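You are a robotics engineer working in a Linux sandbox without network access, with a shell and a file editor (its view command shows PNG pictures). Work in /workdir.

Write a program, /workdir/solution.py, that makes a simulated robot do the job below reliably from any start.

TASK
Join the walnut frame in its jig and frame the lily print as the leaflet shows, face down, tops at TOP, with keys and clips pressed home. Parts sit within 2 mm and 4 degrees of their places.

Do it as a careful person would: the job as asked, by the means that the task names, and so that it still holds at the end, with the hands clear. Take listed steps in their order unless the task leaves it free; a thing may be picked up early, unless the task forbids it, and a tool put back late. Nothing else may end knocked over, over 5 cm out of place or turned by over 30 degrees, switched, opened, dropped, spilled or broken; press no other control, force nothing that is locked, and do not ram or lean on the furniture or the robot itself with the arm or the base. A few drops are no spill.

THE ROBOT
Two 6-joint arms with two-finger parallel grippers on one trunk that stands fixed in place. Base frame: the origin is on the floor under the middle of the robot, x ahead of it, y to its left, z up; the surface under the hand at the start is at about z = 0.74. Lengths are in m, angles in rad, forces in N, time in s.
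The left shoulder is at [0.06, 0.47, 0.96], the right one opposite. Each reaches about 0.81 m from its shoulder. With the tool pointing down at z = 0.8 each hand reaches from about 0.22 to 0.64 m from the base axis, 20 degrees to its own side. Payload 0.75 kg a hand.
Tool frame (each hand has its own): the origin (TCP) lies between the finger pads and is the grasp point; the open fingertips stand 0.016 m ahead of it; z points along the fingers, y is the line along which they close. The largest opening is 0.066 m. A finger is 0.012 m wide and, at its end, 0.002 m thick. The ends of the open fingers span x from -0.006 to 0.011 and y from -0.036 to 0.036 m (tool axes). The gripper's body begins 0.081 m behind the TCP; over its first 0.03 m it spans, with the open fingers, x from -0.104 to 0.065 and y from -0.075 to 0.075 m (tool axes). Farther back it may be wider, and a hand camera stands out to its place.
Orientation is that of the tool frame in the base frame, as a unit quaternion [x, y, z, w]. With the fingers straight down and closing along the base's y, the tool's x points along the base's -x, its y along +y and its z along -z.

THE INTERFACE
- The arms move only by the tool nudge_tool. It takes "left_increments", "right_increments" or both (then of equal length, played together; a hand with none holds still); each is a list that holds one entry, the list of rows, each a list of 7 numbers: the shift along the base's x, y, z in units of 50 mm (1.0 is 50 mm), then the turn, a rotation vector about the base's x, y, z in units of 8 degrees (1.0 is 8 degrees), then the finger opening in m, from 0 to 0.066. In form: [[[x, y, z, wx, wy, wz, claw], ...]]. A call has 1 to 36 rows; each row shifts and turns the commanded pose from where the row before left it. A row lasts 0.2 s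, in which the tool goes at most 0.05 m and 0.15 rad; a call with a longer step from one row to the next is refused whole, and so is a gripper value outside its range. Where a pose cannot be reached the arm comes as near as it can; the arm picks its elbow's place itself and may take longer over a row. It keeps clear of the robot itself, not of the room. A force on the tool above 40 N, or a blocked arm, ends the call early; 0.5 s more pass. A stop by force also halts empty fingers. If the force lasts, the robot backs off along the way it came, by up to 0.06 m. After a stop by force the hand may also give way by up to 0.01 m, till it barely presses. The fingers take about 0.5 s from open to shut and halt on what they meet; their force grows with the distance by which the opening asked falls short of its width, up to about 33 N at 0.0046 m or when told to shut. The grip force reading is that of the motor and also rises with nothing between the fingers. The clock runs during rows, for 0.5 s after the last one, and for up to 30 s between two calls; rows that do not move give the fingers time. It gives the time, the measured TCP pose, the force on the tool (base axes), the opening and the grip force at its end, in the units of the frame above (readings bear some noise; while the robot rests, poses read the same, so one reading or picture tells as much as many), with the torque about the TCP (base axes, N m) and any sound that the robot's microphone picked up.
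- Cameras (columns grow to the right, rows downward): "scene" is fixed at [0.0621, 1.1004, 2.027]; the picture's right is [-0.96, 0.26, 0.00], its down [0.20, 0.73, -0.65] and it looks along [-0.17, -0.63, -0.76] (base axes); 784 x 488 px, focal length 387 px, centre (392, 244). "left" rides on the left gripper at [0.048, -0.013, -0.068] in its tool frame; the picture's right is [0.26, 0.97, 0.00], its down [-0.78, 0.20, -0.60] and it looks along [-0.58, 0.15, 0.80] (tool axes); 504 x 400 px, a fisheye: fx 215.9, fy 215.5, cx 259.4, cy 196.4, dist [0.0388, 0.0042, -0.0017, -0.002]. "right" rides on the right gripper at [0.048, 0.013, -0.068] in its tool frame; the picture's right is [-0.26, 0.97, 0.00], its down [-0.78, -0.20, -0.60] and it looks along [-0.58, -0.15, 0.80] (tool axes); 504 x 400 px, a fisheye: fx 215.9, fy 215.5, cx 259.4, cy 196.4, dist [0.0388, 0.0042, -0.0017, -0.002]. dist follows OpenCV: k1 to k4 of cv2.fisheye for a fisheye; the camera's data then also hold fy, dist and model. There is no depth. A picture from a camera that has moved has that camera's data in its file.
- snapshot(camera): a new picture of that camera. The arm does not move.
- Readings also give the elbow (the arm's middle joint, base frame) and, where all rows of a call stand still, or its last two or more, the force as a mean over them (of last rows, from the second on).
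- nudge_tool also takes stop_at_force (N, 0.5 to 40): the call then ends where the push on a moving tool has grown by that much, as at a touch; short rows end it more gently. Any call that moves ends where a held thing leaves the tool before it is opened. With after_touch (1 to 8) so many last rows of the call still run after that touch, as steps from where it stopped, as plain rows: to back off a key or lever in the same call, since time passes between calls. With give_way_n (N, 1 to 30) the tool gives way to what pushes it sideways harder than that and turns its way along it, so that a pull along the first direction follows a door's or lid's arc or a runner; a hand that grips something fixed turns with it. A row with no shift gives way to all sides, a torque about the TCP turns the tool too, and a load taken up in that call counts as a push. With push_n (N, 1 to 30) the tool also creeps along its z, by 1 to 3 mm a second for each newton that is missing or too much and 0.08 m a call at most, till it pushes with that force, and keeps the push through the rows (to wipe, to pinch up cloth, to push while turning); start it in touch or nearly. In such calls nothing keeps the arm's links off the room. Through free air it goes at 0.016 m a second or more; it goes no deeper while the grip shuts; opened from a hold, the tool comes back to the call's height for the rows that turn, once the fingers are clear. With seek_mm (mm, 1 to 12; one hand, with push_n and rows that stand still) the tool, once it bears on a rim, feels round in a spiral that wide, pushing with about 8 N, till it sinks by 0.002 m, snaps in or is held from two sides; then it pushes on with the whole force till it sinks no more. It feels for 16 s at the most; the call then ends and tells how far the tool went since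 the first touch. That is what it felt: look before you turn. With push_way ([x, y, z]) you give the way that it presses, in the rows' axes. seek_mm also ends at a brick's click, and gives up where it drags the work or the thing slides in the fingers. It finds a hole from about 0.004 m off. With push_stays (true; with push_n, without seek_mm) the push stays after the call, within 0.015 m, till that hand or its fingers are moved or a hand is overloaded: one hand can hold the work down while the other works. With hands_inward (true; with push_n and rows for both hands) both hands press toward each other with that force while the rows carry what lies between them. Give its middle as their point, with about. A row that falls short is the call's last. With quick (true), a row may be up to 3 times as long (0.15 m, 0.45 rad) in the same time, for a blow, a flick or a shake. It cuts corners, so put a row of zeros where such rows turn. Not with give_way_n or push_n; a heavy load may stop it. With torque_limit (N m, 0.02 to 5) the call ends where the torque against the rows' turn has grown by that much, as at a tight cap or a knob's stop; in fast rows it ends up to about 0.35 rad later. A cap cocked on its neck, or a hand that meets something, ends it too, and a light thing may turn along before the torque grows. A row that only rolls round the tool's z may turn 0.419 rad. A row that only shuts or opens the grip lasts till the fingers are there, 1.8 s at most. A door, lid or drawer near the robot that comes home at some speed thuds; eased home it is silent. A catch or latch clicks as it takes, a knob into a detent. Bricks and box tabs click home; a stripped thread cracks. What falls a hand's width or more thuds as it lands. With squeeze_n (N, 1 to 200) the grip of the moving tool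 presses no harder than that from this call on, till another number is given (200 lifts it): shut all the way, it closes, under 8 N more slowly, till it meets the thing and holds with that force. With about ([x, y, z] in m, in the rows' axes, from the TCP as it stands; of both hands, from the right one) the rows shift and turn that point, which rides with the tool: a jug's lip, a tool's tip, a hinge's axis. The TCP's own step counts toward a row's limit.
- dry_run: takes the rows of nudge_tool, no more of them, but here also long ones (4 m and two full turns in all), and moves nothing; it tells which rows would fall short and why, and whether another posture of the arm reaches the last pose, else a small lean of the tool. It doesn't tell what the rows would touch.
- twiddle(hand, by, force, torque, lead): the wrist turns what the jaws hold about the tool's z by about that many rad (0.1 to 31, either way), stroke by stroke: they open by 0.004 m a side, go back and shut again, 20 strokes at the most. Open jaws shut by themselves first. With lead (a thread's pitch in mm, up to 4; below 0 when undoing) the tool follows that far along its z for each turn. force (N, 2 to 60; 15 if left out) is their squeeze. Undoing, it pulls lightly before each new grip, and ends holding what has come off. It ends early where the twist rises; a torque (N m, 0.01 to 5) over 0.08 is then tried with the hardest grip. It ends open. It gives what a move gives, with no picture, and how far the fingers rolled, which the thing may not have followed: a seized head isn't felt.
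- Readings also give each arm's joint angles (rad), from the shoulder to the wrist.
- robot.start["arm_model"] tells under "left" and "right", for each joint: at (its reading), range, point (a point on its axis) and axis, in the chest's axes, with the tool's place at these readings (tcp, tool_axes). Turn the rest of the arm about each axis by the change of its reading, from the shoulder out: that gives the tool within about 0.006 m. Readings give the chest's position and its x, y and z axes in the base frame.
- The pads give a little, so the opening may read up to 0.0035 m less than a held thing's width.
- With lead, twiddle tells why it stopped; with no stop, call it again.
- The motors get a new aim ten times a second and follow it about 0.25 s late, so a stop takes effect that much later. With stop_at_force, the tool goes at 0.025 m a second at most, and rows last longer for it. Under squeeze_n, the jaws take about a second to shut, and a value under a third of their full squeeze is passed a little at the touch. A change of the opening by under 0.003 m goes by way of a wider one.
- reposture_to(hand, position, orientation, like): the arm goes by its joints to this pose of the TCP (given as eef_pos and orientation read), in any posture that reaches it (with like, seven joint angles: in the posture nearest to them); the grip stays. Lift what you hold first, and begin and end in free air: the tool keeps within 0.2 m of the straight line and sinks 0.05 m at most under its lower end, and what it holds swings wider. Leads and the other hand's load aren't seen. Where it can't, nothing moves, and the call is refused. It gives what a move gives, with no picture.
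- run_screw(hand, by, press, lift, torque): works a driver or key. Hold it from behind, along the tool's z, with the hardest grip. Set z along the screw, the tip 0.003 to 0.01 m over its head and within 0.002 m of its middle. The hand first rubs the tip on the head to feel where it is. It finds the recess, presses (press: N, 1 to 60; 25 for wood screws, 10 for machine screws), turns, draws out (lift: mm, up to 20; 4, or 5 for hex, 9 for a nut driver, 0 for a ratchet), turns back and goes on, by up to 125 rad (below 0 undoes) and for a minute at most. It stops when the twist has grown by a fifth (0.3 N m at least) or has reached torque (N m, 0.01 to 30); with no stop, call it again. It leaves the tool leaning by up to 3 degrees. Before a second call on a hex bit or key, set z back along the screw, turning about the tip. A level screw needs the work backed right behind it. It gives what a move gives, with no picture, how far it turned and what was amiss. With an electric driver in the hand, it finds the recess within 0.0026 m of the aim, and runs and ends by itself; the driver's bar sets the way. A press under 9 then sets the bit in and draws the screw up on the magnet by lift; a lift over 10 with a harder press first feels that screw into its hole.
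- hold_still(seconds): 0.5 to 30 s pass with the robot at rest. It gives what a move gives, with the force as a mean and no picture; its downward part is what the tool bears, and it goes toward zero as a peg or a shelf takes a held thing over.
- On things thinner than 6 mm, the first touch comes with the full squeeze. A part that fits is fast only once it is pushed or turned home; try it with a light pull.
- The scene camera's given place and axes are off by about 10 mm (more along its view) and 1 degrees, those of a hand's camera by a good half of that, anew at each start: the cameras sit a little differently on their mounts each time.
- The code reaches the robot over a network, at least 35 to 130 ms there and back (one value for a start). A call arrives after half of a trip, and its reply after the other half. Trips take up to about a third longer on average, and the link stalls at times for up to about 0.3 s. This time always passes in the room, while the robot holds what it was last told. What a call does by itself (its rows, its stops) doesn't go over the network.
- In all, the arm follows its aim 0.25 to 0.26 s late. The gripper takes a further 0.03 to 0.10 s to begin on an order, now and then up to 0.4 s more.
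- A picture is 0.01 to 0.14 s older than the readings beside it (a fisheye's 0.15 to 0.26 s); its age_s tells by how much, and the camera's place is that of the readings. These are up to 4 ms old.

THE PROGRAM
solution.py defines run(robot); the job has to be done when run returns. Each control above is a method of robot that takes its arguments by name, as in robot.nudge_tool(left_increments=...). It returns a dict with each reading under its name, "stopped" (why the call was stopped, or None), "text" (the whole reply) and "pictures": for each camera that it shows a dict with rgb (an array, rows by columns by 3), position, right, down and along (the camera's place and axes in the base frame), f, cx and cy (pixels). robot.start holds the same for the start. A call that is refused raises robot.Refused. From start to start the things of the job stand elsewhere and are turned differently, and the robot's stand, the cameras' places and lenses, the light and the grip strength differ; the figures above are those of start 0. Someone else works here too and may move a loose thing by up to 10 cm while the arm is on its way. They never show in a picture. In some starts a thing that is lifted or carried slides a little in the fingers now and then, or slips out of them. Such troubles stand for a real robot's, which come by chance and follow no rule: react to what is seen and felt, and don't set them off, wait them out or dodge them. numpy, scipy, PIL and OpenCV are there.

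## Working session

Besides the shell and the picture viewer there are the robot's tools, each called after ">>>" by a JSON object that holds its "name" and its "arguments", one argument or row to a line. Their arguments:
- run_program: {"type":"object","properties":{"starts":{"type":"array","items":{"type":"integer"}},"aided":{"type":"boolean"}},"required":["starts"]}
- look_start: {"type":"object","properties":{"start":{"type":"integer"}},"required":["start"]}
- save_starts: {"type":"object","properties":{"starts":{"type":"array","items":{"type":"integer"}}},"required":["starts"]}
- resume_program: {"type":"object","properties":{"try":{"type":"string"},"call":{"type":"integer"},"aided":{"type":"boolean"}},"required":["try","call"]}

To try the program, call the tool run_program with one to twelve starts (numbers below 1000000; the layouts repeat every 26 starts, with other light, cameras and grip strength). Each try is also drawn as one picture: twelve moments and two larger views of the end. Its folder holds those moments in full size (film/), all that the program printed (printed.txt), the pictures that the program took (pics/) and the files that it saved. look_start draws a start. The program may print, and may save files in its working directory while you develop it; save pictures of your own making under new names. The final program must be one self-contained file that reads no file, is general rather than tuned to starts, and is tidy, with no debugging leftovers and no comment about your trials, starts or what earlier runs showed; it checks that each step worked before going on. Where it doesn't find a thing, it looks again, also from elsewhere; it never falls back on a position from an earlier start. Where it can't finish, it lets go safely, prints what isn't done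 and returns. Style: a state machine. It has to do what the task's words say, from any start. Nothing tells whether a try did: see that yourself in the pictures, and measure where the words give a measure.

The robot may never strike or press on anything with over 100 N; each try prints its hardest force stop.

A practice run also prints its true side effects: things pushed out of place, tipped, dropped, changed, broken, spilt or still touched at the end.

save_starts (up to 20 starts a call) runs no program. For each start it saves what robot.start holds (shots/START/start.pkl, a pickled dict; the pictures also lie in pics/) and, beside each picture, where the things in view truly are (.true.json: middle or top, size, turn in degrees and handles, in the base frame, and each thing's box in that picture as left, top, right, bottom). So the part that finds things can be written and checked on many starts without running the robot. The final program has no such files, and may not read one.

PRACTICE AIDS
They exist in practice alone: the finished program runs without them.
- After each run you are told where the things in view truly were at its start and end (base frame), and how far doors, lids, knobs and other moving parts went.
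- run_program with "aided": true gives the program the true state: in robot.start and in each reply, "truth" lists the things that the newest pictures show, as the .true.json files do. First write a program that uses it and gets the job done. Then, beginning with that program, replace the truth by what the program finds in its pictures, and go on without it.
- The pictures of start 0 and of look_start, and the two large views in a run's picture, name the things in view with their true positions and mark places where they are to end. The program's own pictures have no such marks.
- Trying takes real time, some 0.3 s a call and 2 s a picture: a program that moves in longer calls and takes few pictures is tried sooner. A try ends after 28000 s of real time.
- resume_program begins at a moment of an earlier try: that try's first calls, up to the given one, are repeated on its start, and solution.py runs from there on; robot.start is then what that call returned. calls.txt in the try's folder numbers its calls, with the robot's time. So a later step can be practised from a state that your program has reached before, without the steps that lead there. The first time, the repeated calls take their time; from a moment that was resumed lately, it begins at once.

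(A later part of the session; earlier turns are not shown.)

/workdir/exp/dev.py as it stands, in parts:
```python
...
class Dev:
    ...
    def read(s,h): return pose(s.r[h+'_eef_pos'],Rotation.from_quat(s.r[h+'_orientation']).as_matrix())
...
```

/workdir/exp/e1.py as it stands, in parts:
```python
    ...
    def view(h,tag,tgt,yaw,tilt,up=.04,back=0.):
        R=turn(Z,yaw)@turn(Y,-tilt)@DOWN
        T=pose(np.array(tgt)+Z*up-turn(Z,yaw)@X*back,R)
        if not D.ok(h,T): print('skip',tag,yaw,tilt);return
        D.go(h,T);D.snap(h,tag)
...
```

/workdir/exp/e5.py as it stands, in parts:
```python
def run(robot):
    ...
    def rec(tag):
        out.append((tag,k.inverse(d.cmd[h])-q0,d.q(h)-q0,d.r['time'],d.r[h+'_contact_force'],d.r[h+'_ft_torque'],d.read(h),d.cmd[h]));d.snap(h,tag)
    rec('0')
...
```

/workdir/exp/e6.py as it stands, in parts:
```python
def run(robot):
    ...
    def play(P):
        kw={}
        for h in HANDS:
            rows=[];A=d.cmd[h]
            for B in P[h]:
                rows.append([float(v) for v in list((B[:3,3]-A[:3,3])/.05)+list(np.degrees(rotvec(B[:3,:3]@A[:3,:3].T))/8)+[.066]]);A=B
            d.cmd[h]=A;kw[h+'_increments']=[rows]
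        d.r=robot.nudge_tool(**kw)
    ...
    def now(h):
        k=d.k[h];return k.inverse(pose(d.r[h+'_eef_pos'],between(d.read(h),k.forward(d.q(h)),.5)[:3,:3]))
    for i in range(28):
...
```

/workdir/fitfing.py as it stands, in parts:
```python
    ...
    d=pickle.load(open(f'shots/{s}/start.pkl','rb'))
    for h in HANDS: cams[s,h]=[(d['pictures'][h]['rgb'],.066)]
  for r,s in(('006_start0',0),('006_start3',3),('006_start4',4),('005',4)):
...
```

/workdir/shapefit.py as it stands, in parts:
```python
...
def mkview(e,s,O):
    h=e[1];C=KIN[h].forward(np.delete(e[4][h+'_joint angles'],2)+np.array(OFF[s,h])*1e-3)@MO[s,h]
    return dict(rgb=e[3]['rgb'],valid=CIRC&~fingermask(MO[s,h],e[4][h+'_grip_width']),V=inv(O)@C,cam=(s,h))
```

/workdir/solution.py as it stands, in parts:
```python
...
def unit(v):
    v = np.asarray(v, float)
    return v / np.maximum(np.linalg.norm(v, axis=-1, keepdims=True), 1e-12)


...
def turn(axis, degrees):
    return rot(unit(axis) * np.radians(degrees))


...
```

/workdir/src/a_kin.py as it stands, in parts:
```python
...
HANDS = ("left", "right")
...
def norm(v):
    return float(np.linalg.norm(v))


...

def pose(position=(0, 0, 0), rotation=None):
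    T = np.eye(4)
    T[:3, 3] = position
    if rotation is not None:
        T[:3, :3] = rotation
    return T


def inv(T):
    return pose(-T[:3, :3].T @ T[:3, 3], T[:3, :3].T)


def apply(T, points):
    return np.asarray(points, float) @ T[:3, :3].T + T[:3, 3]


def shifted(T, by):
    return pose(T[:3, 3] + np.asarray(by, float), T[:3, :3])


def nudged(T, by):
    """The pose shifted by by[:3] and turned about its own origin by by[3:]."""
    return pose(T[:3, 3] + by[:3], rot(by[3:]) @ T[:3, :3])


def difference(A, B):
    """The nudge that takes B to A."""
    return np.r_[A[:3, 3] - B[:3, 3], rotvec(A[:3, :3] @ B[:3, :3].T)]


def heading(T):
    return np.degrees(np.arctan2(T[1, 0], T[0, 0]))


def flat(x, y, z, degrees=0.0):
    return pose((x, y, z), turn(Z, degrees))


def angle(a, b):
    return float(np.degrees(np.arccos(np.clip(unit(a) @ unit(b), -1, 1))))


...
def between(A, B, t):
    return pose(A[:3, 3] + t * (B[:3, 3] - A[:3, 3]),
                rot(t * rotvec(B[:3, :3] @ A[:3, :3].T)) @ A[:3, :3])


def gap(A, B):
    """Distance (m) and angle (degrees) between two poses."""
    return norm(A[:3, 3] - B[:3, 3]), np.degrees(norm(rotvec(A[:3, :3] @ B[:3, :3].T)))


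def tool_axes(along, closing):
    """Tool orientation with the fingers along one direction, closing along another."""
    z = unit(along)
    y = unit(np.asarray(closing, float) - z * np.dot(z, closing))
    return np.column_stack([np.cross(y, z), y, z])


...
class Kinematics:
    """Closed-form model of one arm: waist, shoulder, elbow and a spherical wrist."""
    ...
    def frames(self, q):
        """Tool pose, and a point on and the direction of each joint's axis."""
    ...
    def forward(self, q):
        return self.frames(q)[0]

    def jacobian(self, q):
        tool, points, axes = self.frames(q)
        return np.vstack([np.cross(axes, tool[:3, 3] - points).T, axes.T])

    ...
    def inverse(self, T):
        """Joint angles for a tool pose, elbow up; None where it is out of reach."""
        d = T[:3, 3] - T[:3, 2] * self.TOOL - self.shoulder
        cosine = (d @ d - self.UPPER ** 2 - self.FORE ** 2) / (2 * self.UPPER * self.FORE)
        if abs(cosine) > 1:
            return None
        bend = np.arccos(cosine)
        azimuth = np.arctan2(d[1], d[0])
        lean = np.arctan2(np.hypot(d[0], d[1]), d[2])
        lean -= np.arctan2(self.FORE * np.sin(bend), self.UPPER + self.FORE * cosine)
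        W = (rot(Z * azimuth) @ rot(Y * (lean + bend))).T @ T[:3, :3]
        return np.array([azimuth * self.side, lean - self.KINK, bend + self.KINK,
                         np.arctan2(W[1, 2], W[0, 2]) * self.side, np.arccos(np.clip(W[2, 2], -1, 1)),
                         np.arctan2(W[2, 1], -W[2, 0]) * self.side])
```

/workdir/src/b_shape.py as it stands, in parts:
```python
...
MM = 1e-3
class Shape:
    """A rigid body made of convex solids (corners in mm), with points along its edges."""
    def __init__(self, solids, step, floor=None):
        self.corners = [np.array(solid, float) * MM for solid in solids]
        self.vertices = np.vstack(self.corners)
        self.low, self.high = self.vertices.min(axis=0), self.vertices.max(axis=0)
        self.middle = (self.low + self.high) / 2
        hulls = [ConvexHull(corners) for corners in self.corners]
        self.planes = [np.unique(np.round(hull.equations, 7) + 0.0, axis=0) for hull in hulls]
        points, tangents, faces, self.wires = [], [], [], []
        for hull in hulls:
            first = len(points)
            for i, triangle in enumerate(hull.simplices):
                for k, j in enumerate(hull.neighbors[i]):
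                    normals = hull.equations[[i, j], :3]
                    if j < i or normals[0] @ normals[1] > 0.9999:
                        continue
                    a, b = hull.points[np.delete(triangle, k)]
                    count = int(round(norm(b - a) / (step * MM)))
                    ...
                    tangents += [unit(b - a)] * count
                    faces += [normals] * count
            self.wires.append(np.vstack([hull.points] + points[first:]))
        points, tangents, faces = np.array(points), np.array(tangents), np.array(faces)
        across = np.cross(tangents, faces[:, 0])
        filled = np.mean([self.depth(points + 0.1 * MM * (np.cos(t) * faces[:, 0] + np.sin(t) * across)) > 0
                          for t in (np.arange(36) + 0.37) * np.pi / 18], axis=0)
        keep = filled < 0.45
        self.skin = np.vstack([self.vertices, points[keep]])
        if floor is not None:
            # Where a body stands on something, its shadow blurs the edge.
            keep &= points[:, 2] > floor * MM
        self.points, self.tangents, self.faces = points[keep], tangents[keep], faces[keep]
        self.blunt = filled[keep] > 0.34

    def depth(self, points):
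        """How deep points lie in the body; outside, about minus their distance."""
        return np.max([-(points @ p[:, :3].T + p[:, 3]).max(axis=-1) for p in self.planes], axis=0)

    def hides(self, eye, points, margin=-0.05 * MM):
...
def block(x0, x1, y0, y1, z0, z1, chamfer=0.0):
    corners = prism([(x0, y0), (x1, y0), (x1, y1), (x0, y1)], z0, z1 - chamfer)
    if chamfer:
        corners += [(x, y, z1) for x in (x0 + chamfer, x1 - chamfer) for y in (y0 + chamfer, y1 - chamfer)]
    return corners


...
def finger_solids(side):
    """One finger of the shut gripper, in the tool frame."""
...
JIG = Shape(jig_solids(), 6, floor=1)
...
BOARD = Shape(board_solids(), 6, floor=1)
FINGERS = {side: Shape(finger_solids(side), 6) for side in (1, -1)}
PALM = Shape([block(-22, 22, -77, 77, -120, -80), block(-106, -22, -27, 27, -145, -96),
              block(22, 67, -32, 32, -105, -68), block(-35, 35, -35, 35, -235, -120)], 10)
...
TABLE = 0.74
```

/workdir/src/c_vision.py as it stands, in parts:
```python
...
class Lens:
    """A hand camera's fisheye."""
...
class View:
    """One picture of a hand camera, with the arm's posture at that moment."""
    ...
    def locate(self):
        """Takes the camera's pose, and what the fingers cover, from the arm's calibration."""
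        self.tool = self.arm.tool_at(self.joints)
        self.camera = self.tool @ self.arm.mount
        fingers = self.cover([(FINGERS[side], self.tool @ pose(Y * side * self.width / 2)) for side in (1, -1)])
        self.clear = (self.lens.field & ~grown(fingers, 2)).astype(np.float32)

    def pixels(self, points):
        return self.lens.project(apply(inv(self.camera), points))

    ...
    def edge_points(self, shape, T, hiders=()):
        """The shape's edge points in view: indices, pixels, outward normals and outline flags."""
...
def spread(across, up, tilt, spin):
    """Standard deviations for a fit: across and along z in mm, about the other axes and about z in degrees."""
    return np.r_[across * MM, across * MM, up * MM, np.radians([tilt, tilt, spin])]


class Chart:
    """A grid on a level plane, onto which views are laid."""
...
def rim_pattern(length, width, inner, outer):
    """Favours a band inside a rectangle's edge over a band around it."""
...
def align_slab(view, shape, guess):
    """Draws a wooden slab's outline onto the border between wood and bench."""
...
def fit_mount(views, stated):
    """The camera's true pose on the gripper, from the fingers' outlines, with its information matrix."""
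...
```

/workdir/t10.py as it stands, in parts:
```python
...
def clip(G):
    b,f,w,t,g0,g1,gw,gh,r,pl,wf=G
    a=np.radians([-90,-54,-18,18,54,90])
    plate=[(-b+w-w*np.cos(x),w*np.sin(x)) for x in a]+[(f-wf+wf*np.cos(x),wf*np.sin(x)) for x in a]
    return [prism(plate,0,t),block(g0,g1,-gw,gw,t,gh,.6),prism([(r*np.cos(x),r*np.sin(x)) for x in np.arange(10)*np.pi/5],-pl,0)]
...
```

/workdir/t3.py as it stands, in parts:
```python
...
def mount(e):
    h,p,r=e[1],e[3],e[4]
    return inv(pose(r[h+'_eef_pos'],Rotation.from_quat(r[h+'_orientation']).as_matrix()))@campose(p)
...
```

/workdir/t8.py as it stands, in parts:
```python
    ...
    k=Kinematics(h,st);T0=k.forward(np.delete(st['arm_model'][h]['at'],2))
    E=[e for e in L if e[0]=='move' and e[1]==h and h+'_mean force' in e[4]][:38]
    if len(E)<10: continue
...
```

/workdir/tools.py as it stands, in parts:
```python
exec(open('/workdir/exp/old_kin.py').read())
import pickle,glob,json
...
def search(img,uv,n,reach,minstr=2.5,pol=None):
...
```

```bash
cd /workdir && cat > src/d_arm.py <<'E'


# -------------------------------------------------------------------- arms

class Setback(Exception):
    """A step did not work out; it may be tried again."""


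class Arm:
    """One arm and its camera. Poses are true ones, joint angles are as the motors read them."""

    SAG = np.array([0, 3.1, 2.1, 8, 6, 0]) * 1e-3            # rad per N m of the links' weight
    FRICTION = np.array([2, 12, 7, 2.5, 2.3, 2.5]) * 1e-3    # rad by which a joint trails its aim
    ROW_TIME, ROW_SHIFT, ROW_TURN = 0.2, 0.048, 8.3

    def __init__(self, robot, hand):
        self.robot, self.hand = robot, hand
        self.model = Kinematics(hand, robot.start)
        self.side = -self.model.side
        self.offsets, self.flex, self.base = np.zeros(6), np.zeros(6), pose()
        self.cast = np.zeros(3, np.float32)
        self.take(robot.start)
        self.opening = WIDE_OPEN
        picture = robot.start["pictures"][hand]
        self.lens = Lens(picture)
        self.mount = inv(self.model.forward(self.joints)) @ pose(picture["position"],
                                                                 tool_axes(picture["along"], picture["down"]))
        self.aim = self.model.forward(self.at_ease(self.joints))

    def take(self, reply):
        self.reply = reply
        self.width = reply[self.hand + "_grip_width"]
        self.force = np.array(reply.get(self.hand + "_mean force", reply[self.hand + "_contact_force"]))
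        # The tool's position reads more finely than the joints do.
        coarse = np.delete(reply[self.hand + "_joint angles"], 2)
        missing = reply[self.hand + "_eef_pos"] - self.model.forward(coarse)[:3, 3]
        J = self.model.jacobian(coarse)[:3]
        self.joints = coarse + J.T @ np.linalg.solve(J @ J.T + 0.002 * np.eye(3), missing)

    @property
    def tool(self):
        return self.tool_at(self.joints)

    def tool_at(self, joints):
        return self.base @ self.model.forward(joints + self.offsets + self.flex * self.model.loads(joints))

    def joints_for(self, T):
        """Joint angles for a tool pose; None where the arm cannot work in it."""
        true = self.model.inverse(inv(self.base) @ T)
        if true is None:
            return None
        q = true - self.offsets
        q = q - self.flex * self.model.loads(q)
        within = (q > self.model.limits[:, 0] + 0.05) & (q < self.model.limits[:, 1] - 0.05)
        return q if within.all() and q[2] > 0.42 and q[4] > 0.2 else None

    def strain(self, T):
        """How awkward a pose is: 0 in the middle of the arm's range, 1 near its end."""
        q = self.joints_for(T)
        if q is None:
            return np.inf
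        room = np.minimum(q - self.model.limits[:, 0], self.model.limits[:, 1] - q).min()
        return max((1.05 - q[2]) / 0.45, (0.7 - q[4]) / 0.35, (0.5 - room) / 0.32, 0) ** 2

    def at_ease(self, joints):
        """The aim at which the joints rest at these angles without straining against friction."""
        return joints - self.SAG * self.model.loads(joints)

    def play(self, aims, **options):
        """Sends the tool's aim through these poses, a row or more for each."""
        rows = []
        for aim in aims:
            distance, degrees = gap(self.aim, aim)
            count = int(max(distance / self.ROW_SHIFT, degrees / self.ROW_TURN)) + 1
            step = difference(aim, self.aim) / count / np.repeat([0.05, np.radians(8)], 3)
            rows += [step.tolist() + [float(self.opening)]] * count
            self.aim = aim
        for first in range(0, len(rows), 36):
            self.take(self.robot.nudge_tool(**{self.hand + "_increments": [rows[first:first + 36]]}, **options))
            cut_short = self.reply["stopped"] or "stopped in row" in self.reply["text"] or "out of reach" in self.reply["text"]
            if cut_short or "push_n" in options:
                self.aim = self.model.forward(self.at_ease(self.joints))
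            if cut_short and not options:
                raise Setback("the %s arm was stopped on its way" % self.hand)

    def reset_aim(self):
        """In free air: tells the arm its aim outright, after calls that have moved it by themselves."""
        self.aim = self.model.forward(self.at_ease(self.joints))
        self.take(self.robot.reposture_to(hand=self.hand, position=self.aim[:3, 3].tolist(),
                                          orientation=Rotation.from_matrix(self.aim[:3, :3]).as_quat().tolist(),
                                          like=np.insert(self.joints, 2, 0).tolist()))

    def follow(self, path, speed):
        """Runs along a dense list of joint angles, leading each joint by what its friction takes."""
        path = np.array(path)
        poses = [self.model.forward(q) for q in path]
        steps = np.array([gap(a, b) for a, b in zip(poses, poses[1:])])
        turns = np.maximum(np.radians(steps[:, 1]), 0.7 * np.abs(np.diff(path, axis=0)).max(axis=1))
        clock = np.r_[0, np.cumsum(np.maximum(steps[:, 0] / speed, turns / min(0.65, 6 * speed)) + 1e-9)]
        count = int(clock[-1] / self.ROW_TIME) + 3
        pace = np.minimum(np.minimum(np.arange(count) + 1, (count - np.arange(count) - 0.5) * 0.8), 2)
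        times = np.cumsum(pace) / pace.sum() * clock[-1]
        lead, last, aims = np.zeros(6), path[0], []
        for q in np.array([np.interp(times, clock, joint) for joint in path.T]).T:
            lead, last = np.clip(lead + (q - last) / 0.002, -1, 1), q
            aims.append(self.model.forward(self.at_ease(q) + lead * self.FRICTION))
        self.play(aims + [aims[-1], self.model.forward(self.at_ease(path[-1]))])

    def straight(self, poses):
        """Joint angles along straight lines through the poses; None where the arm cannot follow."""
        path = [self.joints_for(poses[0])]
        for A, B in zip(poses, poses[1:]):
            distance, degrees = gap(A, B)
            count = int(max(distance / 0.01, degrees / 4)) + 1
            path += [self.joints_for(between(A, B, (n + 1) / count)) for n in range(count)]
        path = path[1:] if path[0] is None else path
        if any(q is None for q in path) or np.abs(np.diff(path, axis=0)).max(initial=0) > 0.6:
            return None
        return path

    def line(self, *poses, speed=0.06):
        path = self.straight([self.tool, *poses])
        if path is None:
            raise Setback("the %s arm cannot reach that far" % self.hand)
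        self.follow([self.joints] + path, speed)

    def settle(self, T, within=0.6 * MM, point=TIP, tries=6):
        """Works a point of the tool onto its place at pose T, in small corrections."""
        goal, trim = self.joints_for(T), np.zeros(3)
        for attempt in range(tries):
            error = apply(T, point) - apply(self.tool, point)
            if goal is None or norm(error * (1, 1, 0.7)) < within * (1 + 0.1 * attempt):
                break
            trim = np.clip(trim + 0.3 * error, -3 * MM, 3 * MM)
            ease = self.at_ease(goal)
            lead = 0.55 * self.FRICTION * np.clip((goal - self.joints) / 0.0015, -1, 1)
            self.play([shifted(self.model.forward(q), trim) for q in (ease + lead, ease)])

    def set_opening(self, opening, **options):
        rows = int(abs(opening - self.width) / 0.03) + 1
        self.opening = opening
        self.play([self.aim] * rows, **options)

    def look(self):
        return View(self.robot.snapshot(camera=self.hand)["pictures"][self.hand]["rgb"], self)


class Calibration:
    """Finds by how much an arm's readings are off, from sightings of slabs that lie flat on the bench."""

    SPREAD = np.r_[[0.03] * 3, [0.07] * 3,                     # joint offsets
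                   1e-6, 0.0015, 0.002, 0.008, 0.008, 1e-6,    # bending under the links' weight
                   0.005, 0.005, 0.003, 0.006, 0.006, 1e-6]    # pose of the shoulder

    def __init__(self, arm, views):
        self.arm = arm
        self.mount, certainty = fit_mount(views, arm.mount)
        arm.mount = self.mount
        self.prior = block_diag(np.diag(1 / self.SPREAD ** 2), certainty)
        self.values = np.zeros(24)
        self.sightings, self.places = [], []

    def add(self, view, fit, place):
        """Notes a fit of slab number `place`, or of a new slab if that is None, and returns its number."""
        if place is None:
            place = len(self.places)
            self.places.append(flat(*fit.pose[:2, 3], TABLE, heading(fit.pose)))
        shake = self.twists(np.eye(3), view.camera[:3, 3], fit.pose[:3, 3]) * spread(0.5, 0.5, 0.1, 0.1)
        self.sightings.append((view.joints, inv(view.camera) @ fit.pose, place,
                               np.linalg.inv(2 * fit.covariance + shake @ shake.T)))
        return place

    @staticmethod
    def twists(axes, origin, point):
        """How a pose at the point moves with shifts along, and turns about, axes through the origin."""
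        return np.block([[axes, np.cross(axes.T, point - origin).T], [np.zeros_like(axes), axes]])

    def motion(self, joints, point):
        """How a pose that rides with the camera moves with each calibration value."""
        arm, loads = self.arm, self.arm.model.loads(joints)
        tool, origins, axes = arm.model.frames(joints + arm.offsets + arm.flex * loads)
        by_joint = np.vstack([np.cross(axes, point - origins).T, axes.T])
        return np.hstack([by_joint, by_joint * loads, self.twists(np.eye(3), arm.model.shoulder, point),
                          self.twists(tool[:3, :3], (tool @ arm.mount)[:3, 3], point)])

    def solve(self):
        arm, size = self.arm, 24 + 3 * len(self.places)
        for robust in (1e4, 200, 30, 30):
            H, g = np.eye(size), np.zeros(size)
            H[:24, :24], g[:24] = self.prior, self.prior @ self.values
            self.misfits = []
            for joints, seen, place, information in self.sightings:
                tool = arm.tool_at(joints)
                slab = tool @ arm.mount @ seen
                error = difference(slab, self.places[place])
                J = np.zeros((6, size))
                J[:, :24] = self.motion(joints, slab[:3, 3])
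                J[[0, 1, 5], 24 + 3 * place + np.arange(3)] = -1
                self.misfits.append(error @ information @ error)
                weighted = J.T @ information / (1 + self.misfits[-1] / robust)
                H, g = H + weighted @ J, g + weighted @ error
                # The fingertips lie within some millimetres of where they are read.
                J = self.motion(joints, tool[:3, 3])[:3, :18]
                weighted = J.T / (0.004 ** 2 * len(self.sightings))
                H[:18, :18] += weighted @ J
                g[:18] += weighted @ (tool - arm.model.forward(joints))[:3, 3]
            step = -np.linalg.solve(H, g)
            self.values += step[:24]
            self.places = [nudged(T, np.r_[by[:2], 0, 0, 0, by[2]]) for T, by in zip(self.places, step[24:].reshape(-1, 3))]
            arm.offsets, arm.flex = self.values[:6].copy(), self.values[6:12].copy()
            arm.base = nudged(pose(arm.model.shoulder), self.values[12:18]) @ pose(-arm.model.shoulder)
            arm.mount = nudged(self.mount, self.values[18:])
E
cat > off.py <<'E'
# offline helpers on the new code
import pickle,glob,json,time,sys,os
for f in sorted(glob.glob('/workdir/src/*.py')): exec(compile(open(f).read(),f,'exec'))
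np.set_printoptions(precision=2,suppress=True,linewidth=200)
class FakeRobot:
    def __init__(s,start): s.start=start
def up(rgb,sc,g=1): return cv2.resize(np.ascontiguousarray((255*(rgb[:,:,::-1]/255.)**g).astype(np.uint8)),None,fx=sc,fy=sc,interpolation=cv2.INTER_CUBIC if sc>=1 else cv2.INTER_AREA)
def grid(ims,cols,f='v/a.png'):
    ims=list(ims)
    while len(ims)%cols: ims.append(ims[0]*0)
    cv2.imwrite('/workdir/'+f,np.vstack([np.hstack(ims[i:i+cols]) for i in range(0,len(ims),cols)]))
def draw(v,bodies,sc=1,size=None,at=None,g=.8,text=''):
    im=up(v.rgb,sc,g)
    for i,(S,T) in enumerate(bodies):
        _,uv,_,ol=v.edge_points(S,T)
        for p in (uv+.5)*sc-.5: cv2.circle(im,tuple(np.round(p*16).astype(int)),10 if sc>1.5 else 4,[(0,255,0),(255,255,0),(255,0,255),(255,0,0)][i%4],-1,cv2.LINE_AA,4)
    if size:
        c=(v.pixels(apply(bodies[0][1],bodies[0][0].middle) if at is None else at)+.5)*sc
        c=np.clip(c,0,[im.shape[1]-1,im.shape[0]-1])
        im=cv2.getRectSubPix(im,(size,size) if np.isscalar(size) else size,(float(round(c[0]))+.5,float(round(c[1]))+.5))
    if text: cv2.putText(im,str(text),(3,13),0,.45,(0,255,255))
    return im
E
cat > t16.py <<'E'
from off import *
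for s in (0,3,4):
  log=pickle.load(open(f'runs/006_start{s}/log.pkl','rb'));R=FakeRobot(log[0][1])
  for h in HANDS:
    a=Arm(R,h);V=[]
    for e in log:
        if e[0]=='pic' and e[1]==h and e[2]=='cal': a.take(e[4]);V.append(View(e[3]['rgb'],a))
    t=time.time();c=Calibration(a,V[:3]);t1=time.time()-t
    print(s,h,difference(a.mount,pickle.load(open('mounts.pkl','rb'))[s,h])*1e3,np.sqrt(np.diag(np.linalg.inv(c.prior[18:,18:])))*1e3,round(t1,2))
    ch=Chart([.5,0,TABLE+.016],.36,.006);val=0
    for v in V[:1]: v.locate();w,k=ch.lay(v,'wood');val=val+(2*w-1)*k
    F=ch.search(val,rim_pattern(.27,.27,.03,.02),.23,np.arange(-45,45,5),2,.08);print([(round(m,2),T[:2,3],heading(T)) for m,T in F])
    place=None;J=F[0][1];o=[]
    for i,v in enumerate(V):
        t=time.time();v.locate();G=align_slab(v,JIG,J);f=Fit(JIG,G,[v],spread(20,20,5,5),(6,4,3,2,1.5));t1=time.time()-t
        o.append((round(f.score,2),f.count))
        if f.score>.5: place=c.add(v,f,place);c.solve();J=c.places[0]
    print(o,round(t1,2),round(time.time()-t,2));print(np.array(c.misfits).round(),np.round(c.values*1e3,1),J[:2,3]*1e3,round(heading(J),1))
E
python3 t16.py
```

```text
0 left [-0.07 -0.13 -0.12 -0.96  0.38 -1.  ] [0.1  0.19 0.15 1.76 1.77 1.28] 0.31
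[(1.05, array([ 0.51, -0.06]), np.float64(0.0)), (0.59, array([ 0.51, -0.22]), np.float64(5.0))]
[(0.73, 265), (0.74, 246), (0.68, 199), (0.66, 222), (0.67, 189), (0.67, 236), (0.62, 233), (0.63, 222), (0.72, 182), (0.69, 199), (0.75, 243), (0.74, 276), (0.78, 274), (0.68, 199)] 0.05 0.1
[5. 3. 1. 7. 9. 2. 5. 6. 6. 3. 2. 1. 7. 4.] [ -7.2 -12.5   7.7  33.1 -14.   13.8   0.    0.5   0.7   6.4  -0.5   0.   -0.2   0.8   0.2  -1.   -1.7   0.    0.1   0.3  -0.    2.9  -1.2   1.6] [500.66 -66.33] -0.3
0 right [-0.03  0.26  0.02  1.75 -0.52  1.54] [0.08 0.25 0.13 2.44 1.77 1.7 ] 0.3
[(1.48, array([ 0.51, -0.07]), np.float64(5.0)), (0.68, array([0.51, 0.02]), np.float64(5.0))]
[(0.75, 330), (0.77, 258), (0.81, 230), (0.76, 339), (0.82, 159), (0.22, 173), (0.77, 270), (0.66, 216), (0.75, 232), (0.73, 293), (0.78, 246), (0.69, 244), (0.71, 219), (0.64, 257)] 0.05 0.1
[2. 1. 0. 2. 0. 2. 3. 3. 1. 2. 1. 4. 2.] [-17.6  13.3 -10.6  68.3  33.8  14.3   0.   -0.6  -0.4  -0.7   4.    0.    1.6   0.4   1.2   3.7  -2.4  -0.    0.1  -0.3  -0.   -2.6  -0.9  -1.6] [495.96 -58.94] 0.2
3 left [-0.01 -0.14 -0.11 -0.75 -0.15 -1.07] [0.08 0.23 0.14 1.91 1.7  1.85] 0.31
[(0.85, array([ 0.45, -0.06]), np.float64(0.0)), (0.68, array([ 0.46, -0.23]), np.float64(0.0))]
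[(0.69, 225), (0.8, 237), (0.71, 274), (0.66, 263), (0.64, 244), (0.74, 235), (0.71, 202), (0.7, 198), (0.69, 222), (0.75, 283), (0.7, 223), (0.76, 311), (0.83, 279), (0.78, 292)] 0.06 0.1
[7. 1. 2. 3. 4. 2. 3. 2. 3. 1. 1. 2. 2. 1.] [ -8.3  -4.5   2.9  38.2 -19.4 -20.5   0.   -0.1  -0.3   7.6  -0.4   0.   -1.1   2.2  -0.3  -1.5   1.    0.    0.1   0.2   0.1   1.3  -2.3   1.2] [452.46 -65.85] -0.2
3 right [-0.04  0.3  -0.01  2.09  0.19  1.86] [0.09 0.26 0.14 2.31 1.77 1.71] 0.3
[(1.24, array([ 0.46, -0.08]), np.float64(5.0)), (0.64, array([0.45, 0.14]), np.float64(0.0))]
[(0.81, 312), (0.83, 317), (0.83, 220), (0.83, 337), (0.84, 183), (0.45, 172), (0.63, 206), (0.71, 276), (0.65, 230), (0.8, 238), (0.73, 289), (0.76, 268), (0.65, 219), (0.64, 265)] 0.05 0.1
[1. 1. 1. 2. 1. 6. 1. 1. 2. 1. 3. 3. 8.] [-16.7   9.8  -8.3  72.   -9.3  21.5   0.   -0.4  -0.8   3.4   1.2   0.   -1.5  -2.9   1.3   2.8  -1.9  -0.    0.1  -0.3   0.   -2.8  -1.4  -1.8] [451.35 -61.52] 0.3
4 left [ 0.11  0.04 -0.09  0.08 -1.74  0.23] [0.09 0.21 0.15 1.78 1.68 1.47] 0.33
[(0.68, array([ 0.51, -0.02]), np.float64(5.0)), (0.61, array([ 0.44, -0.23]), np.float64(0.0))]
[(0.69, 214), (0.71, 314), (0.7, 265), (0.71, 247), (0.71, 207), (0.67, 180), (0.34, 178), (0.28, 180), (0.71, 235), (0.69, 199), (0.72, 231), (0.7, 218), (0.82, 278), (0.78, 251)] 0.06 0.1
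[ 2.  6. 11.  2.  3.  3.  3.  1.  2.  3.  4.  5.] [  26.5    3.2    0.4 -103.     3.1    1.5    0.     0.     0.2    6.2    2.2    0.    -0.4   -1.3    1.3    6.9   -3.2   -0.     0.1    0.4   -0.     3.1   -0.8    2.2] [499.87  -9.14] 0.0
4 right [ 0.02  0.03 -0.09 -0.08 -0.29  0.09] [0.09 0.22 0.15 1.99 1.61 1.73] 0.31
[(1.47, array([ 0.5 , -0.01]), np.float64(5.0)), (0.65, array([0.45, 0.31]), np.float64(5.0))]
[(0.8, 335), (0.8, 268), (0.84, 343), (0.78, 244), (0.84, 161), (0.34, 177), (0.75, 286), (0.28, 201), (0.76, 241), (0.76, 245), (0.78, 217), (0.7, 242), (0.71, 205), (0.77, 286)] 0.06 0.1
[1. 1. 1. 1. 1. 1. 3. 4. 2. 2. 2. 2.] [  5.8  10.9 -16.4 -26.   38.8  72.5   0.   -0.3  -0.9   2.7   1.6   0.    0.9   1.3   0.4   2.6   3.8   0.    0.    0.    0.1   0.1  -1.2   0.3] [499.33 -15.23] -0.0
```

```bash
cd /workdir && python3 - <<'E'
s=open('src/b_shape.py').read()
s=s.replace('''        points, tangents, faces, self.wires = [], [], [], []
''','''        self.stack = np.stack([np.resize(p, (max(map(len, self.planes)), 4)) for p in self.planes])
        points, tangents, faces, self.wires = [], [], [], []
''')
s=s.replace('''        return np.max([-(points @ p[:, :3].T + p[:, 3]).max(axis=-1) for p in self.planes], axis=0)
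''','''        return -(self.stack[..., :3] @ points.T + self.stack[..., 3:]).max(axis=1).min(axis=0)

    def distance(self, points, limit):
        """About how far the nearest of the points is from the body, up to a limit."""
        near = points[((points > self.low - limit) & (points < self.high + limit)).all(axis=1)]
        return min(limit, -self.depth(near).max()) if len(near) else limit
''')
s=s.replace('''        self.middle = (self.low + self.high) / 2
''','''        self.middle, self.radius = (self.low + self.high) / 2, norm(self.high - self.low) / 2
''')
s=s.replace('''        self.skin = np.vstack([self.vertices, points[keep]])
''','''        skin = np.vstack([self.vertices, points[keep]])
        self.skin = skin[np.unique(np.round(skin / (max(step, 2) * MM)), axis=0, return_index=True)[1]]
''')
s=s.replace('Shape(finger_solids(side), 6)','Shape(finger_solids(side), 4)')
s+='''

class Body:
    """A thing on the bench, or in a hand if its pose is given in the tool frame."""

    def __init__(self, shape, at):
        self.shape, self.pose = shape, at

    def __iter__(self):
        return iter((self.shape, self.pose))

    @property
    def middle(self):
        return apply(self.pose, self.shape.middle)
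'''
open('src/b_shape.py','w').write(s)
E
cat > src/e_plan.py <<'E'


# ---------------------------------------------------------------- planning

DOWN = np.diag([-1.0, 1.0, -1.0])


def separation(a, A, b, B, limit):
    """About how far two shapes at poses A and B are apart, up to a limit."""
    if norm(apply(A, a.middle) - apply(B, b.middle)) > a.radius + b.radius + limit:
        return limit
    T = inv(B) @ A
    corners = apply(T, a.vertices)
    if (corners.min(axis=0) > b.high + limit).any() or (corners.max(axis=0) < b.low - limit).any():
        return limit
    return min(b.distance(apply(T, a.skin), limit), a.distance(apply(inv(T), b.skin), limit))


def clearance(T, opening, obstacles, load=None, limit=0.02):
    """The room that a hand at pose T, with its load, has to the bench and the obstacles."""
    parts = [(FINGERS[side], T @ pose(Y * side * opening / 2), 0) for side in (1, -1)] + [(PALM, T, 6 * MM)]
    if load:
        parts.append((load.shape, T @ load.pose, 0))
    room = limit
    for shape, at, margin in parts:
        room = min(room, apply(at, shape.vertices)[:, 2].min() - TABLE - margin)
        for other in obstacles:
            if room < 0:
                return room
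            room = min(room, separation(shape, at, other.shape, other.pose, room + margin) - margin)
    return room


def viewpoint(arm, target, distance, lean, swing=0, roll=0):
    """The tool pose that shows the target just beside the fingertips.

    The tool leans away from the shoulder, is swung about the target and rolled about itself (degrees)."""
    out = target - arm.model.shoulder
    R = turn(Z, np.degrees(np.arctan2(out[1], out[0])) + swing) @ turn(Y, -lean) @ DOWN @ turn(Z, roll)
    return pose(target - R @ (arm.mount[:3, 3] + distance * unit((-0.2, 0, 1))), R)


def raised(arm, T, height):
    """Joint angles for the pose lifted to a height, drawn toward the shoulder as far as need be."""
    inward = unit((arm.model.shoulder - T[:3, 3]) * (1, 1, 0))
    for share, back in product((1, 0.6), (0, 0.03, 0.06, 0.1, 0.15)):
        q = arm.joints_for(shifted(T, Z * share * max(height - T[2, 3], 0) + back * inward))
        if q is not None:
            return q
    return arm.joints


def routes(arm, goal):
    """Lists of joint angles to pass through on the way to the goal, the simplest first."""
    start = arm.tool
    top = max(start[2, 3], goal[2, 3])
    yield []
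    for lift in (0, 0.04, 0.09, 0.15, 0.22):
        yield [raised(arm, T, top + lift) for T in (start, goal)]
    chance = np.random.default_rng(0)
    for _ in range(60):
        height = chance.uniform(top, max(top, TABLE + 0.4))
        ends = [raised(arm, shifted(T, -T[:3, 2] * chance.uniform(0, 0.1) - X * chance.uniform(0, 0.05)), height)
                for T in (start, goal)]
        middle = np.mean(ends, axis=0) + chance.normal((0, -0.3, 0.3, 0, 0, 0), (0.2, 0.15, 0.15, 0.2, 0.15, 0))
        if arm.joints_for(arm.tool_at(middle)) is not None:
            yield [ends[0], middle, ends[1]]


def route(arm, goal, obstacles, load=None):
    """A dense, rounded path of joint angles to the goal that keeps clear of the obstacles."""
    end, start = arm.joints_for(goal), arm.tool
    if end is None:
        return None
    opening = max(arm.opening, arm.width)
    ends = [(T, clearance(T, opening, obstacles, load)) for T in (start, goal)]

    def free(q):
        T = arm.tool_at(q)
        needed = min([0.016] + [room + 0.25 * gap(T, at)[0] for at, room in ends]) - 2 * MM
        forearm = np.linspace(*arm.model.frames(q)[1][2:4], 12)
        return (clearance(T, opening, obstacles, load, max(needed, 0) + MM) >= needed
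                and all(other.shape.distance(apply(inv(other.pose), forearm), 0.05) > 0.045 for other in obstacles))

    for stops in routes(arm, goal):
        stops = [arm.joints, *stops, end]
        path = np.vstack([np.linspace(a, b, int(norm((b - a) * (0.55, 0.55, 0.3, 0.25, 0.25, 0.1)) / 0.008) + 2)
                          for a, b in zip(stops, stops[1:])])
        for _ in range(8):
            path[1:-1] = (path[:-2] + path[1:-1] + path[2:]) / 3
        if all(free(q) for first in (4, 0, 2, 6) for q in path[first:-1:8]):
            return path
    return None
E
cat > exp/devlog.py <<'E'


import pickle, time, traceback
np.set_printoptions(precision=2,suppress=True,linewidth=200)
LOG=open('log.txt','w');VIEWS=open('views.pkl','wb');STATE=dict(n=0,t=0,truth={})
def note(*a):
    print('%6.1f #%d'%(STATE['t'],STATE['n']-1),*[round(float(x),2) if isinstance(x,(float,np.floating)) else x for x in a],file=LOG,flush=True)
def _look(s):
    r=s.robot.snapshot(camera=s.hand);rgb=r['pictures'][s.hand]['rgb'];STATE['truth']=r.get('truth');STATE['n']+=1
    pickle.dump(dict(hand=s.hand,png=cv2.imencode('.png',rgb)[1],joints=s.joints,width=s.width,offsets=s.offsets,flex=s.flex,base=s.base,mount=s.mount,cast=s.cast,truth=r.get('truth'),t=STATE['t'],tag=STATE.get('tag'),extra=STATE['extra']() if 'extra' in STATE else None),VIEWS);VIEWS.flush()
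    return View(rgb,s)
Arm.look=_look
_take=Arm.take
def _t(s,r):
    _take(s,r);STATE['t']=r['time'];x=r['text'].split('chest axes')[1].split(']]',1)[1].strip();y=r['text'].split('time:')[0].strip()
    x='; '.join(l for l in (y+'\n'+x).split('\n') if l and 'mean force' not in l)
    if (x or r['stopped']) and r['time']>0: note('TEXT',r['stopped'],x[:600])
Arm.take=_t
def P(T): return '(%.1f %.1f %.1f y%.1f t%.1f)'%(*(T[:3,3]*1e3),heading(T),angle(T[:3,2],Z))
E
cat >> off.py <<'E'
def load(run):
    d=glob.glob(f'/workdir/runs/{run}')+glob.glob(f'/workdir/runs/{run}_*');f=open(d[0]+'/views.pkl','rb');L=[]
    while 1:
        try: L.append(pickle.load(f))
        except Exception: return L
_R=FakeRobot(pickle.load(open('/workdir/shots/4/start.pkl','rb')));_A={h:Arm(_R,h) for h in HANDS}
import copy
def view(e):
    a=copy.copy(_A[e['hand']])
    for k in('joints','width','offsets','flex','base','mount','cast'): setattr(a,k,e[k])
    v=View(cv2.imdecode(e['png'],1),a);v.e=e;return v
def P(T): return '(%.1f %.1f %.1f y%.1f t%.1f)'%(*(T[:3,3]*1e3),heading(T),angle(T[:3,2],Z))
def note(*a): print(*[round(float(x),2) if isinstance(x,(float,np.floating)) else x for x in a])
E
cat > exp/e7.py <<'E'
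def run(robot):
    A={h:Arm(robot,h) for h in HANDS};TR=robot.start['truth'];pickle.dump(robot.start,open('start.pkl','wb'))
    if isinstance(TR,dict): note(list(TR))
    obs=[Body(Shape([block(200,900,-700,700,0,185)],30),pose(Z*TABLE))]
    def go(a,T):
        if a.joints_for(T) is None or clearance(T,a.opening,obs)<.008: note('skip');return False
        t=time.process_time();p=route(a,T,obs);note('route',time.process_time()-t)
        if p is None: note('noroute');return False
        a.follow(p,.22);return True
    park=lambda a:pose([.3,.42*a.side,1.02],DOWN)
    first={}
    for h,a in A.items():
        first[h]=[View(robot.start['pictures'][h]['rgb'],a)];a.reset_aim();go(a,park(a));STATE['tag']='park';first[h].append(a.look())
    J=None;B=None
    for h,a in A.items():
        STATE['tag']='first';go(a,viewpoint(a,np.array([.5,0,TABLE]),.4,25,0,-35*a.side));v=a.look();c=Calibration(a,first[h]+[v]);v.locate()
        ch=Chart([.5,0,TABLE+.016],.5,.007);w,k=ch.lay(v,'wood')
        F=ch.search((2*w-1)*k,rim_pattern(.27,.27,.03,.02),.23,np.arange(-45,45,5),3,.08)
        fs=[Fit(JIG,align_slab(v,JIG,T),[v],spread(20,20,5,5),(6,4,3,2,1.5)) for m,T in F];note([(round(m,2),round(f.score,2),f.count,P(f.pose)) for (m,_),f in zip(F,fs)])
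        f=max(fs,key=lambda f:f.score);c.add(v,f,None);c.solve();J=c.places[0]
        B=shifted(J,[-.005,.315,0])
        obs[:]=[Body(JIG,J),Body(BOARD,B),Body(Shape([block(-12,150,-92,92,0,172)],10),B),Body(Shape([block(200,400,-250,250,0,300)],20),J),Body(Shape([block(-200,250,-700,-150,0,50)],20),J)]
        STATE['tag']='cal'
        for d,lean,sw,roll in((.3,35,35,80),(.22,30,0,110),(.2,55,0,0),(.18,30,0,0),(.22,30,0,-110),(.3,35,-35,-80),(.42,50,0,0)):
            if not any(go(a,viewpoint(a,J[:3,3],d,lean+e,sw,roll)) for e in(0,8,16)): continue
            v=a.look();fs=[Fit(JIG,G,[v],spread(20,20,5,5),(6,4,3,2,1.5)) for G in(J,align_slab(v,JIG,J))];f=max(fs,key=lambda f:f.score)
            note(h,[round(f.score,2) for f in fs],f.count,P(f.pose))
            if f.score>.5: c.add(v,f,0);c.solve();J=c.places[0]
        note(h,np.array(c.misfits).round(),np.round(c.values*1e3,1),P(J));print(h,P(J),np.array(c.misfits).round())
        STATE['tag']='survey'
        if h=='left':
            for dx,dy,d,lean,sw,roll in((-.12,-.08,.3,10,20,0),(-.12,.08,.3,10,10,0),(-.1,0,.22,35,20,0),(0,0,.36,20,20,0),(.05,0,.34,15,0,90),(.05,0,.34,15,0,-90)):
                if go(a,viewpoint(a,B[:3,3]+[dx,dy,0],d,lean,sw,roll)): a.look()
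            th=[t for t in TR if 'clip' in t['name'] and t['tilt']>1]+[t for t in TR if 'key' in t['name'] and t['tilt']>1]
            th+=[t for t in TR if 'clip' in t['name'] and t['tilt']<=1][:1]+[t for t in TR if 'key' in t['name'] and t['tilt']<=1][:1]
            for t in th:
                STATE['tag']=t
                for lean,sw in((35,-25),(35,55),(22,15)):
                    if any(go(a,viewpoint(a,np.array(t['centre']),d,lean+e,sw,roll)) for d,e,roll in((.115,0,0),(.13,10,0),(.15,18,0))): a.look()
        else:
            for y,d,lean,sw,roll in((-.3,.36,15,-20,0),(-.5,.36,15,0,0),(-.55,.26,10,0,90),(-.4,.26,10,0,90),(-.27,.26,15,0,110)):
                if go(a,viewpoint(a,np.array([J[0,3],y,TABLE]),d,lean,sw,roll)): a.look()
        go(a,park(a))
E
cat > mk.sh <<'E'
#!/bin/bash
cd /workdir; cat src/*.py exp/devlog.py "$@" > solution.py; python3 -m py_compile solution.py
E
chmod +x mk.sh; ./mk.sh exp/e7.py; python3 - <<'E'
import pickle
l=pickle.load(open('/workdir/runs/006_start0/log.pkl','rb'));t=l[0][1]['truth'];print(type(t),len(t),t[0] if isinstance(t,list) else list(t))
import collections
print(set((p['f'],p['cx'],p['cy'],tuple(p['dist'])) for s in range(26) for k,p in pickle.load(open(f'/workdir/shots/{s}/start.pkl','rb'))['pictures'].items() if k!='scene'))
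E
```

```text
<class 'list'> 16 {'name': 'mitred rail', 'centre': [0.516, -0.542, 0.752], 'size': [0.215, 0.034, 0.024], 'yaw': -23.0, 'tilt': 0, 'foot_top_z': [0.74, 0.764]}
{(215.9, 259.4, 196.4, (np.float64(0.0388), np.float64(0.0042), np.float64(-0.0017), np.float64(-0.002)))}
```

>>> {"name": "run_program", "arguments": {
  "starts": [1,3],
  "aided": true
}}

```text
start 1: the program ran to its end; ended at 151 s after 74 calls; force stops 0; side effects: none; picture: runs/012_start1/film.png
truly, at the start (base frame, m): mitred rail middle [0.456, -0.275, 0.763], turned -171.0 degrees; mitred rail middle [0.539, -0.334, 0.763], turned 10.0 degrees; mitred rail middle [0.481, -0.489, 0.763], turned 104.0 degrees; mitred rail middle [0.632, -0.502, 0.759], turned -11.0 degrees; acrylic pane middle [0.547, 0.249, 0.831], turned -90.0 degrees; lily pond print middle [0.61, 0.249, 0.831], turned -90.0 degrees; hardboard back middle [0.676, 0.249, 0.831], turned -90.0 degrees; dovetail key middle [0.425, 0.369, 0.748], turned 121.0 degrees; retaining clip middle [0.488, 0.37, 0.749], turned 119.0 degrees; dovetail key middle [0.355, 0.304, 0.748], turned -57.0 degrees; retaining clip middle [0.478, 0.274, 0.761], turned -90.0 degrees; dovetail key middle [0.425, 0.256, 0.759], turned -131.0 degrees; retaining clip middle [0.478, 0.224, 0.761], turned -90.0 degrees; dovetail key middle [0.454, 0.126, 0.748], turned -27.0 degrees; retaining clip middle [0.5, 0.113, 0.747], turned -161.0 degrees; squaring jig middle [0.55, -0.066, 0.755], turned -90.0 degrees
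truly, at the end (base frame, m): mitred rail middle [0.456, -0.275, 0.763], turned -171.0 degrees; mitred rail middle [0.539, -0.334, 0.763], turned 10.0 degrees; mitred rail middle [0.481, -0.489, 0.763], turned 104.0 degrees; mitred rail middle [0.632, -0.502, 0.759], turned -11.0 degrees; acrylic pane middle [0.547, 0.249, 0.831], turned -90.0 degrees; lily pond print middle [0.61, 0.249, 0.831], turned -90.0 degrees; hardboard back middle [0.676, 0.249, 0.831], turned -90.0 degrees; dovetail key middle [0.425, 0.369, 0.748], turned 121.0 degrees; retaining clip middle [0.488, 0.37, 0.749], turned 119.0 degrees; dovetail key middle [0.355, 0.304, 0.748], turned -57.0 degrees; retaining clip middle [0.478, 0.274, 0.761], turned -90.0 degrees; dovetail key middle [0.425, 0.256, 0.759], turned -131.0 degrees; retaining clip middle [0.478, 0.224, 0.761], turned -90.0 degrees; dovetail key middle [0.454, 0.126, 0.748], turned -27.0 degrees; retaining clip middle [0.5, 0.113, 0.747], turned -161.0 degrees; moulding board middle [0.545, -0.364, 0.745], turned -80.0 degrees
left (555.3 -59.9 740.0 y0.5 t0.0) [132.   2.   5.   2.   5.]
right (547.2 -61.0 740.0 y0.5 t0.0) [3. 2. 0. 2. 2. 4.]

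start 3: the program ran to its end; ended at 171 s after 84 calls; force stops 0; side effects: none; picture: runs/012_start3/film.png
truly, at the start (base frame, m): mitred rail middle [0.413, -0.275, 0.763], turned -2.0 degrees; mitred rail middle [0.411, -0.334, 0.763], turned -2.0 degrees; mitred rail middle [0.408, -0.394, 0.763], turned -2.0 degrees; mitred rail middle [0.452, -0.484, 0.763], turned 167.0 degrees; acrylic pane middle [0.459, 0.254, 0.831], turned -89.0 degrees; lily pond print middle [0.523, 0.255, 0.831], turned -89.0 degrees; hardboard back middle [0.589, 0.256, 0.831], turned -89.0 degrees; dovetail key middle [0.332, 0.327, 0.759], turned -44.0 degrees; retaining clip middle [0.419, 0.383, 0.745], turned 67.0 degrees; dovetail key middle [0.265, 0.267, 0.748], turned 143.0 degrees; retaining clip middle [0.391, 0.278, 0.761], turned -89.0 degrees; dovetail key middle [0.333, 0.227, 0.759], turned -44.0 degrees; retaining clip middle [0.345, 0.19, 0.758], turned 69.0 degrees; dovetail key middle [0.286, 0.108, 0.748], turned -139.0 degrees; retaining clip middle [0.347, 0.11, 0.747], turned -126.0 degrees; squaring jig middle [0.45, -0.066, 0.755], turned -90.0 degrees
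truly, at the end (base frame, m): mitred rail middle [0.413, -0.275, 0.763], turned -2.0 degrees; mitred rail middle [0.411, -0.334, 0.763], turned -2.0 degrees; mitred rail middle [0.408, -0.394, 0.763], turned -2.0 degrees; mitred rail middle [0.452, -0.484, 0.763], turned 167.0 degrees; acrylic pane middle [0.459, 0.254, 0.831], turned -89.0 degrees; lily pond print middle [0.523, 0.255, 0.831], turned -89.0 degrees; hardboard back middle [0.589, 0.256, 0.831], turned -89.0 degrees; dovetail key middle [0.332, 0.327, 0.759], turned -44.0 degrees; retaining clip middle [0.419, 0.383, 0.745], turned 67.0 degrees; dovetail key middle [0.265, 0.267, 0.748], turned 143.0 degrees; retaining clip middle [0.391, 0.278, 0.761], turned -89.0 degrees; dovetail key middle [0.333, 0.227, 0.759], turned -44.0 degrees; retaining clip middle [0.345, 0.19, 0.758], turned 69.0 degrees; retaining clip middle [0.347, 0.11, 0.747], turned -126.0 degrees; moulding board middle [0.41, -0.364, 0.745], turned -92.0 degrees; sheet board middle [0.458, 0.254, 0.756], turned -89.0 degrees
left (452.8 -66.1 740.0 y0.0 t0.0) [1. 2. 1. 2. 1. 1.]
right (449.1 -59.7 740.0 y0.7 t0.0) [1. 2. 1. 1. 2. 4.]
```

```bash
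cd /workdir && grep -v route runs/012_start1/log.txt | cut -c1-330; grep route runs/012_start1/log.txt | awk '{print $NF}' | tr '\n' ' '
```

```text
  10.9 #2 [(1.34, 0.57, 227, '(533.1 -57.4 736.7 y2.4 t1.3)'), (0.74, 0.3, 299, '(835.6 -7.0 754.3 y-1.9 t10.8)'), (0.74, 0.32, 232, '(548.4 -363.4 744.1 y16.3 t7.9)')]
  15.1 #3 left [0.53, 0.75] 224 (549.1 -57.6 734.2 y0.8 t1.5)
  18.5 #4 left [0.79, 0.8] 231 (551.8 -57.3 731.7 y3.1 t1.4)
  18.5 #4 skip
  18.5 #4 skip
  18.5 #4 skip
  23.0 #5 left [0.76, 0.76] 199 (555.1 -58.7 740.3 y1.2 t0.3)
  27.5 #6 left [0.73, 0.73] 224 (554.8 -60.1 739.4 y0.6 t0.6)
  27.5 #6 skip
  27.5 #6 skip
  27.5 #6 skip
  27.5 #6 skip
  27.5 #6 skip
  27.5 #6 skip
  27.5 #6 left [132.   2.   5.   2.   5.] [  9.2  21.6 -18.5 -43.9 -15.5  -0.8   0.   -1.   -0.    3.4   0.8   0.   -2.9   2.6   2.9   3.1  -1.   -0.    0.2   0.4   0.    3.6  -1.9   2.4] (555.3 -59.9 740.0 y0.5 t0.0)
  56.3 #13 skip
  62.9 #14 skip
  62.9 #14 skip
  67.2 #15 skip
  67.2 #15 skip
  67.2 #15 skip
  67.2 #15 skip
  72.5 #16 skip
  72.5 #16 skip
  75.6 #17 skip
  88.0 #19 skip
 102.5 #22 skip
 102.5 #22 skip
 113.0 #24 [(0.7, 0.75, 269, '(554.4 -67.3 741.6 y-1.8 t0.9)'), (0.58, 0.27, 150, '(545.5 -381.9 750.8 y6.0 t4.1)'), (0.47, 0.2, 194, '(507.7 231.9 762.6 y4.2 t8.8)')]
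 115.9 #25 right [0.75, 0.75] 234 (548.7 -65.1 735.8 y-1.4 t1.2)
 119.6 #26 right [0.81, 0.82] 219 (547.4 -63.0 741.5 y0.3 t0.2)
 119.6 #26 skip
 119.6 #26 skip
 119.6 #26 skip
 124.2 #27 right [0.77, 0.53] 184 (547.8 -62.7 740.2 y0.4 t0.2)
 129.0 #28 right [0.75, 0.76] 242 (548.2 -61.3 740.8 y0.3 t0.1)
 132.5 #29 right [0.74, 0.74] 223 (548.7 -60.9 740.0 y0.5 t0.6)
 132.5 #29 skip
 132.5 #29 skip
 132.5 #29 skip
 132.5 #29 right [3. 2. 0. 2. 2. 4.] [ -5.7  -7.    4.7  29.1  10.5 -53.    0.    0.6   0.3  -0.5  -2.2   0.    1.6   1.1   1.6   3.5   2.3  -0.    0.1  -0.1   0.   -1.3  -1.4  -0.8] (547.2 -61.0 740.0 y0.5 t0.0)
0.02 0.01 0.01 0.01 0.01 0.01 0.01 0.02 0.01 0.01 0.01 0.01 0.01 0.03 0.08 0.04 0.05 0.03 0.06 0.06 0.01 0.04 0.04 0.01 0.03 0.02 0.01 0.01 0.01 0.01 0.01 0.01 0.01 0.01 0.01 0.01 0.01 
```

```bash
cd /workdir && python3 - <<'E'
from off import *
L=load('012_start1')
print([(i,e['tag'] if isinstance(e['tag'],str) else e['tag']['name'][-4:]+str(e['tag']['tilt'])) for i,e in enumerate(L)])
grid([draw(view(L[i]),[],.75,text=i) for i in (2,7,8,9,10,11,12,24,30,31,32,34)],4)
E
```

```text
[(0, 'park'), (1, 'park'), (2, 'first'), (3, 'cal'), (4, 'cal'), (5, 'cal'), (6, 'cal'), (7, 'survey'), (8, 'survey'), (9, 'survey'), (10, 'survey'), (11, 'survey'), (12, 'survey'), (13, 'clip125'), (14, 'clip125'), (15, 'clip125'), (16, 'clip17'), (17, 'clip17'), (18, 'clip0'), (19, 'clip0'), (20, 'clip0'), (21, ' key0'), (22, ' key0'), (23, ' key0'), (24, 'first'), (25, 'cal'), (26, 'cal'), (27, 'cal'), (28, 'cal'), (29, 'cal'), (30, 'survey'), (31, 'survey'), (32, 'survey'), (33, 'survey'), (34, 'survey')]
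```

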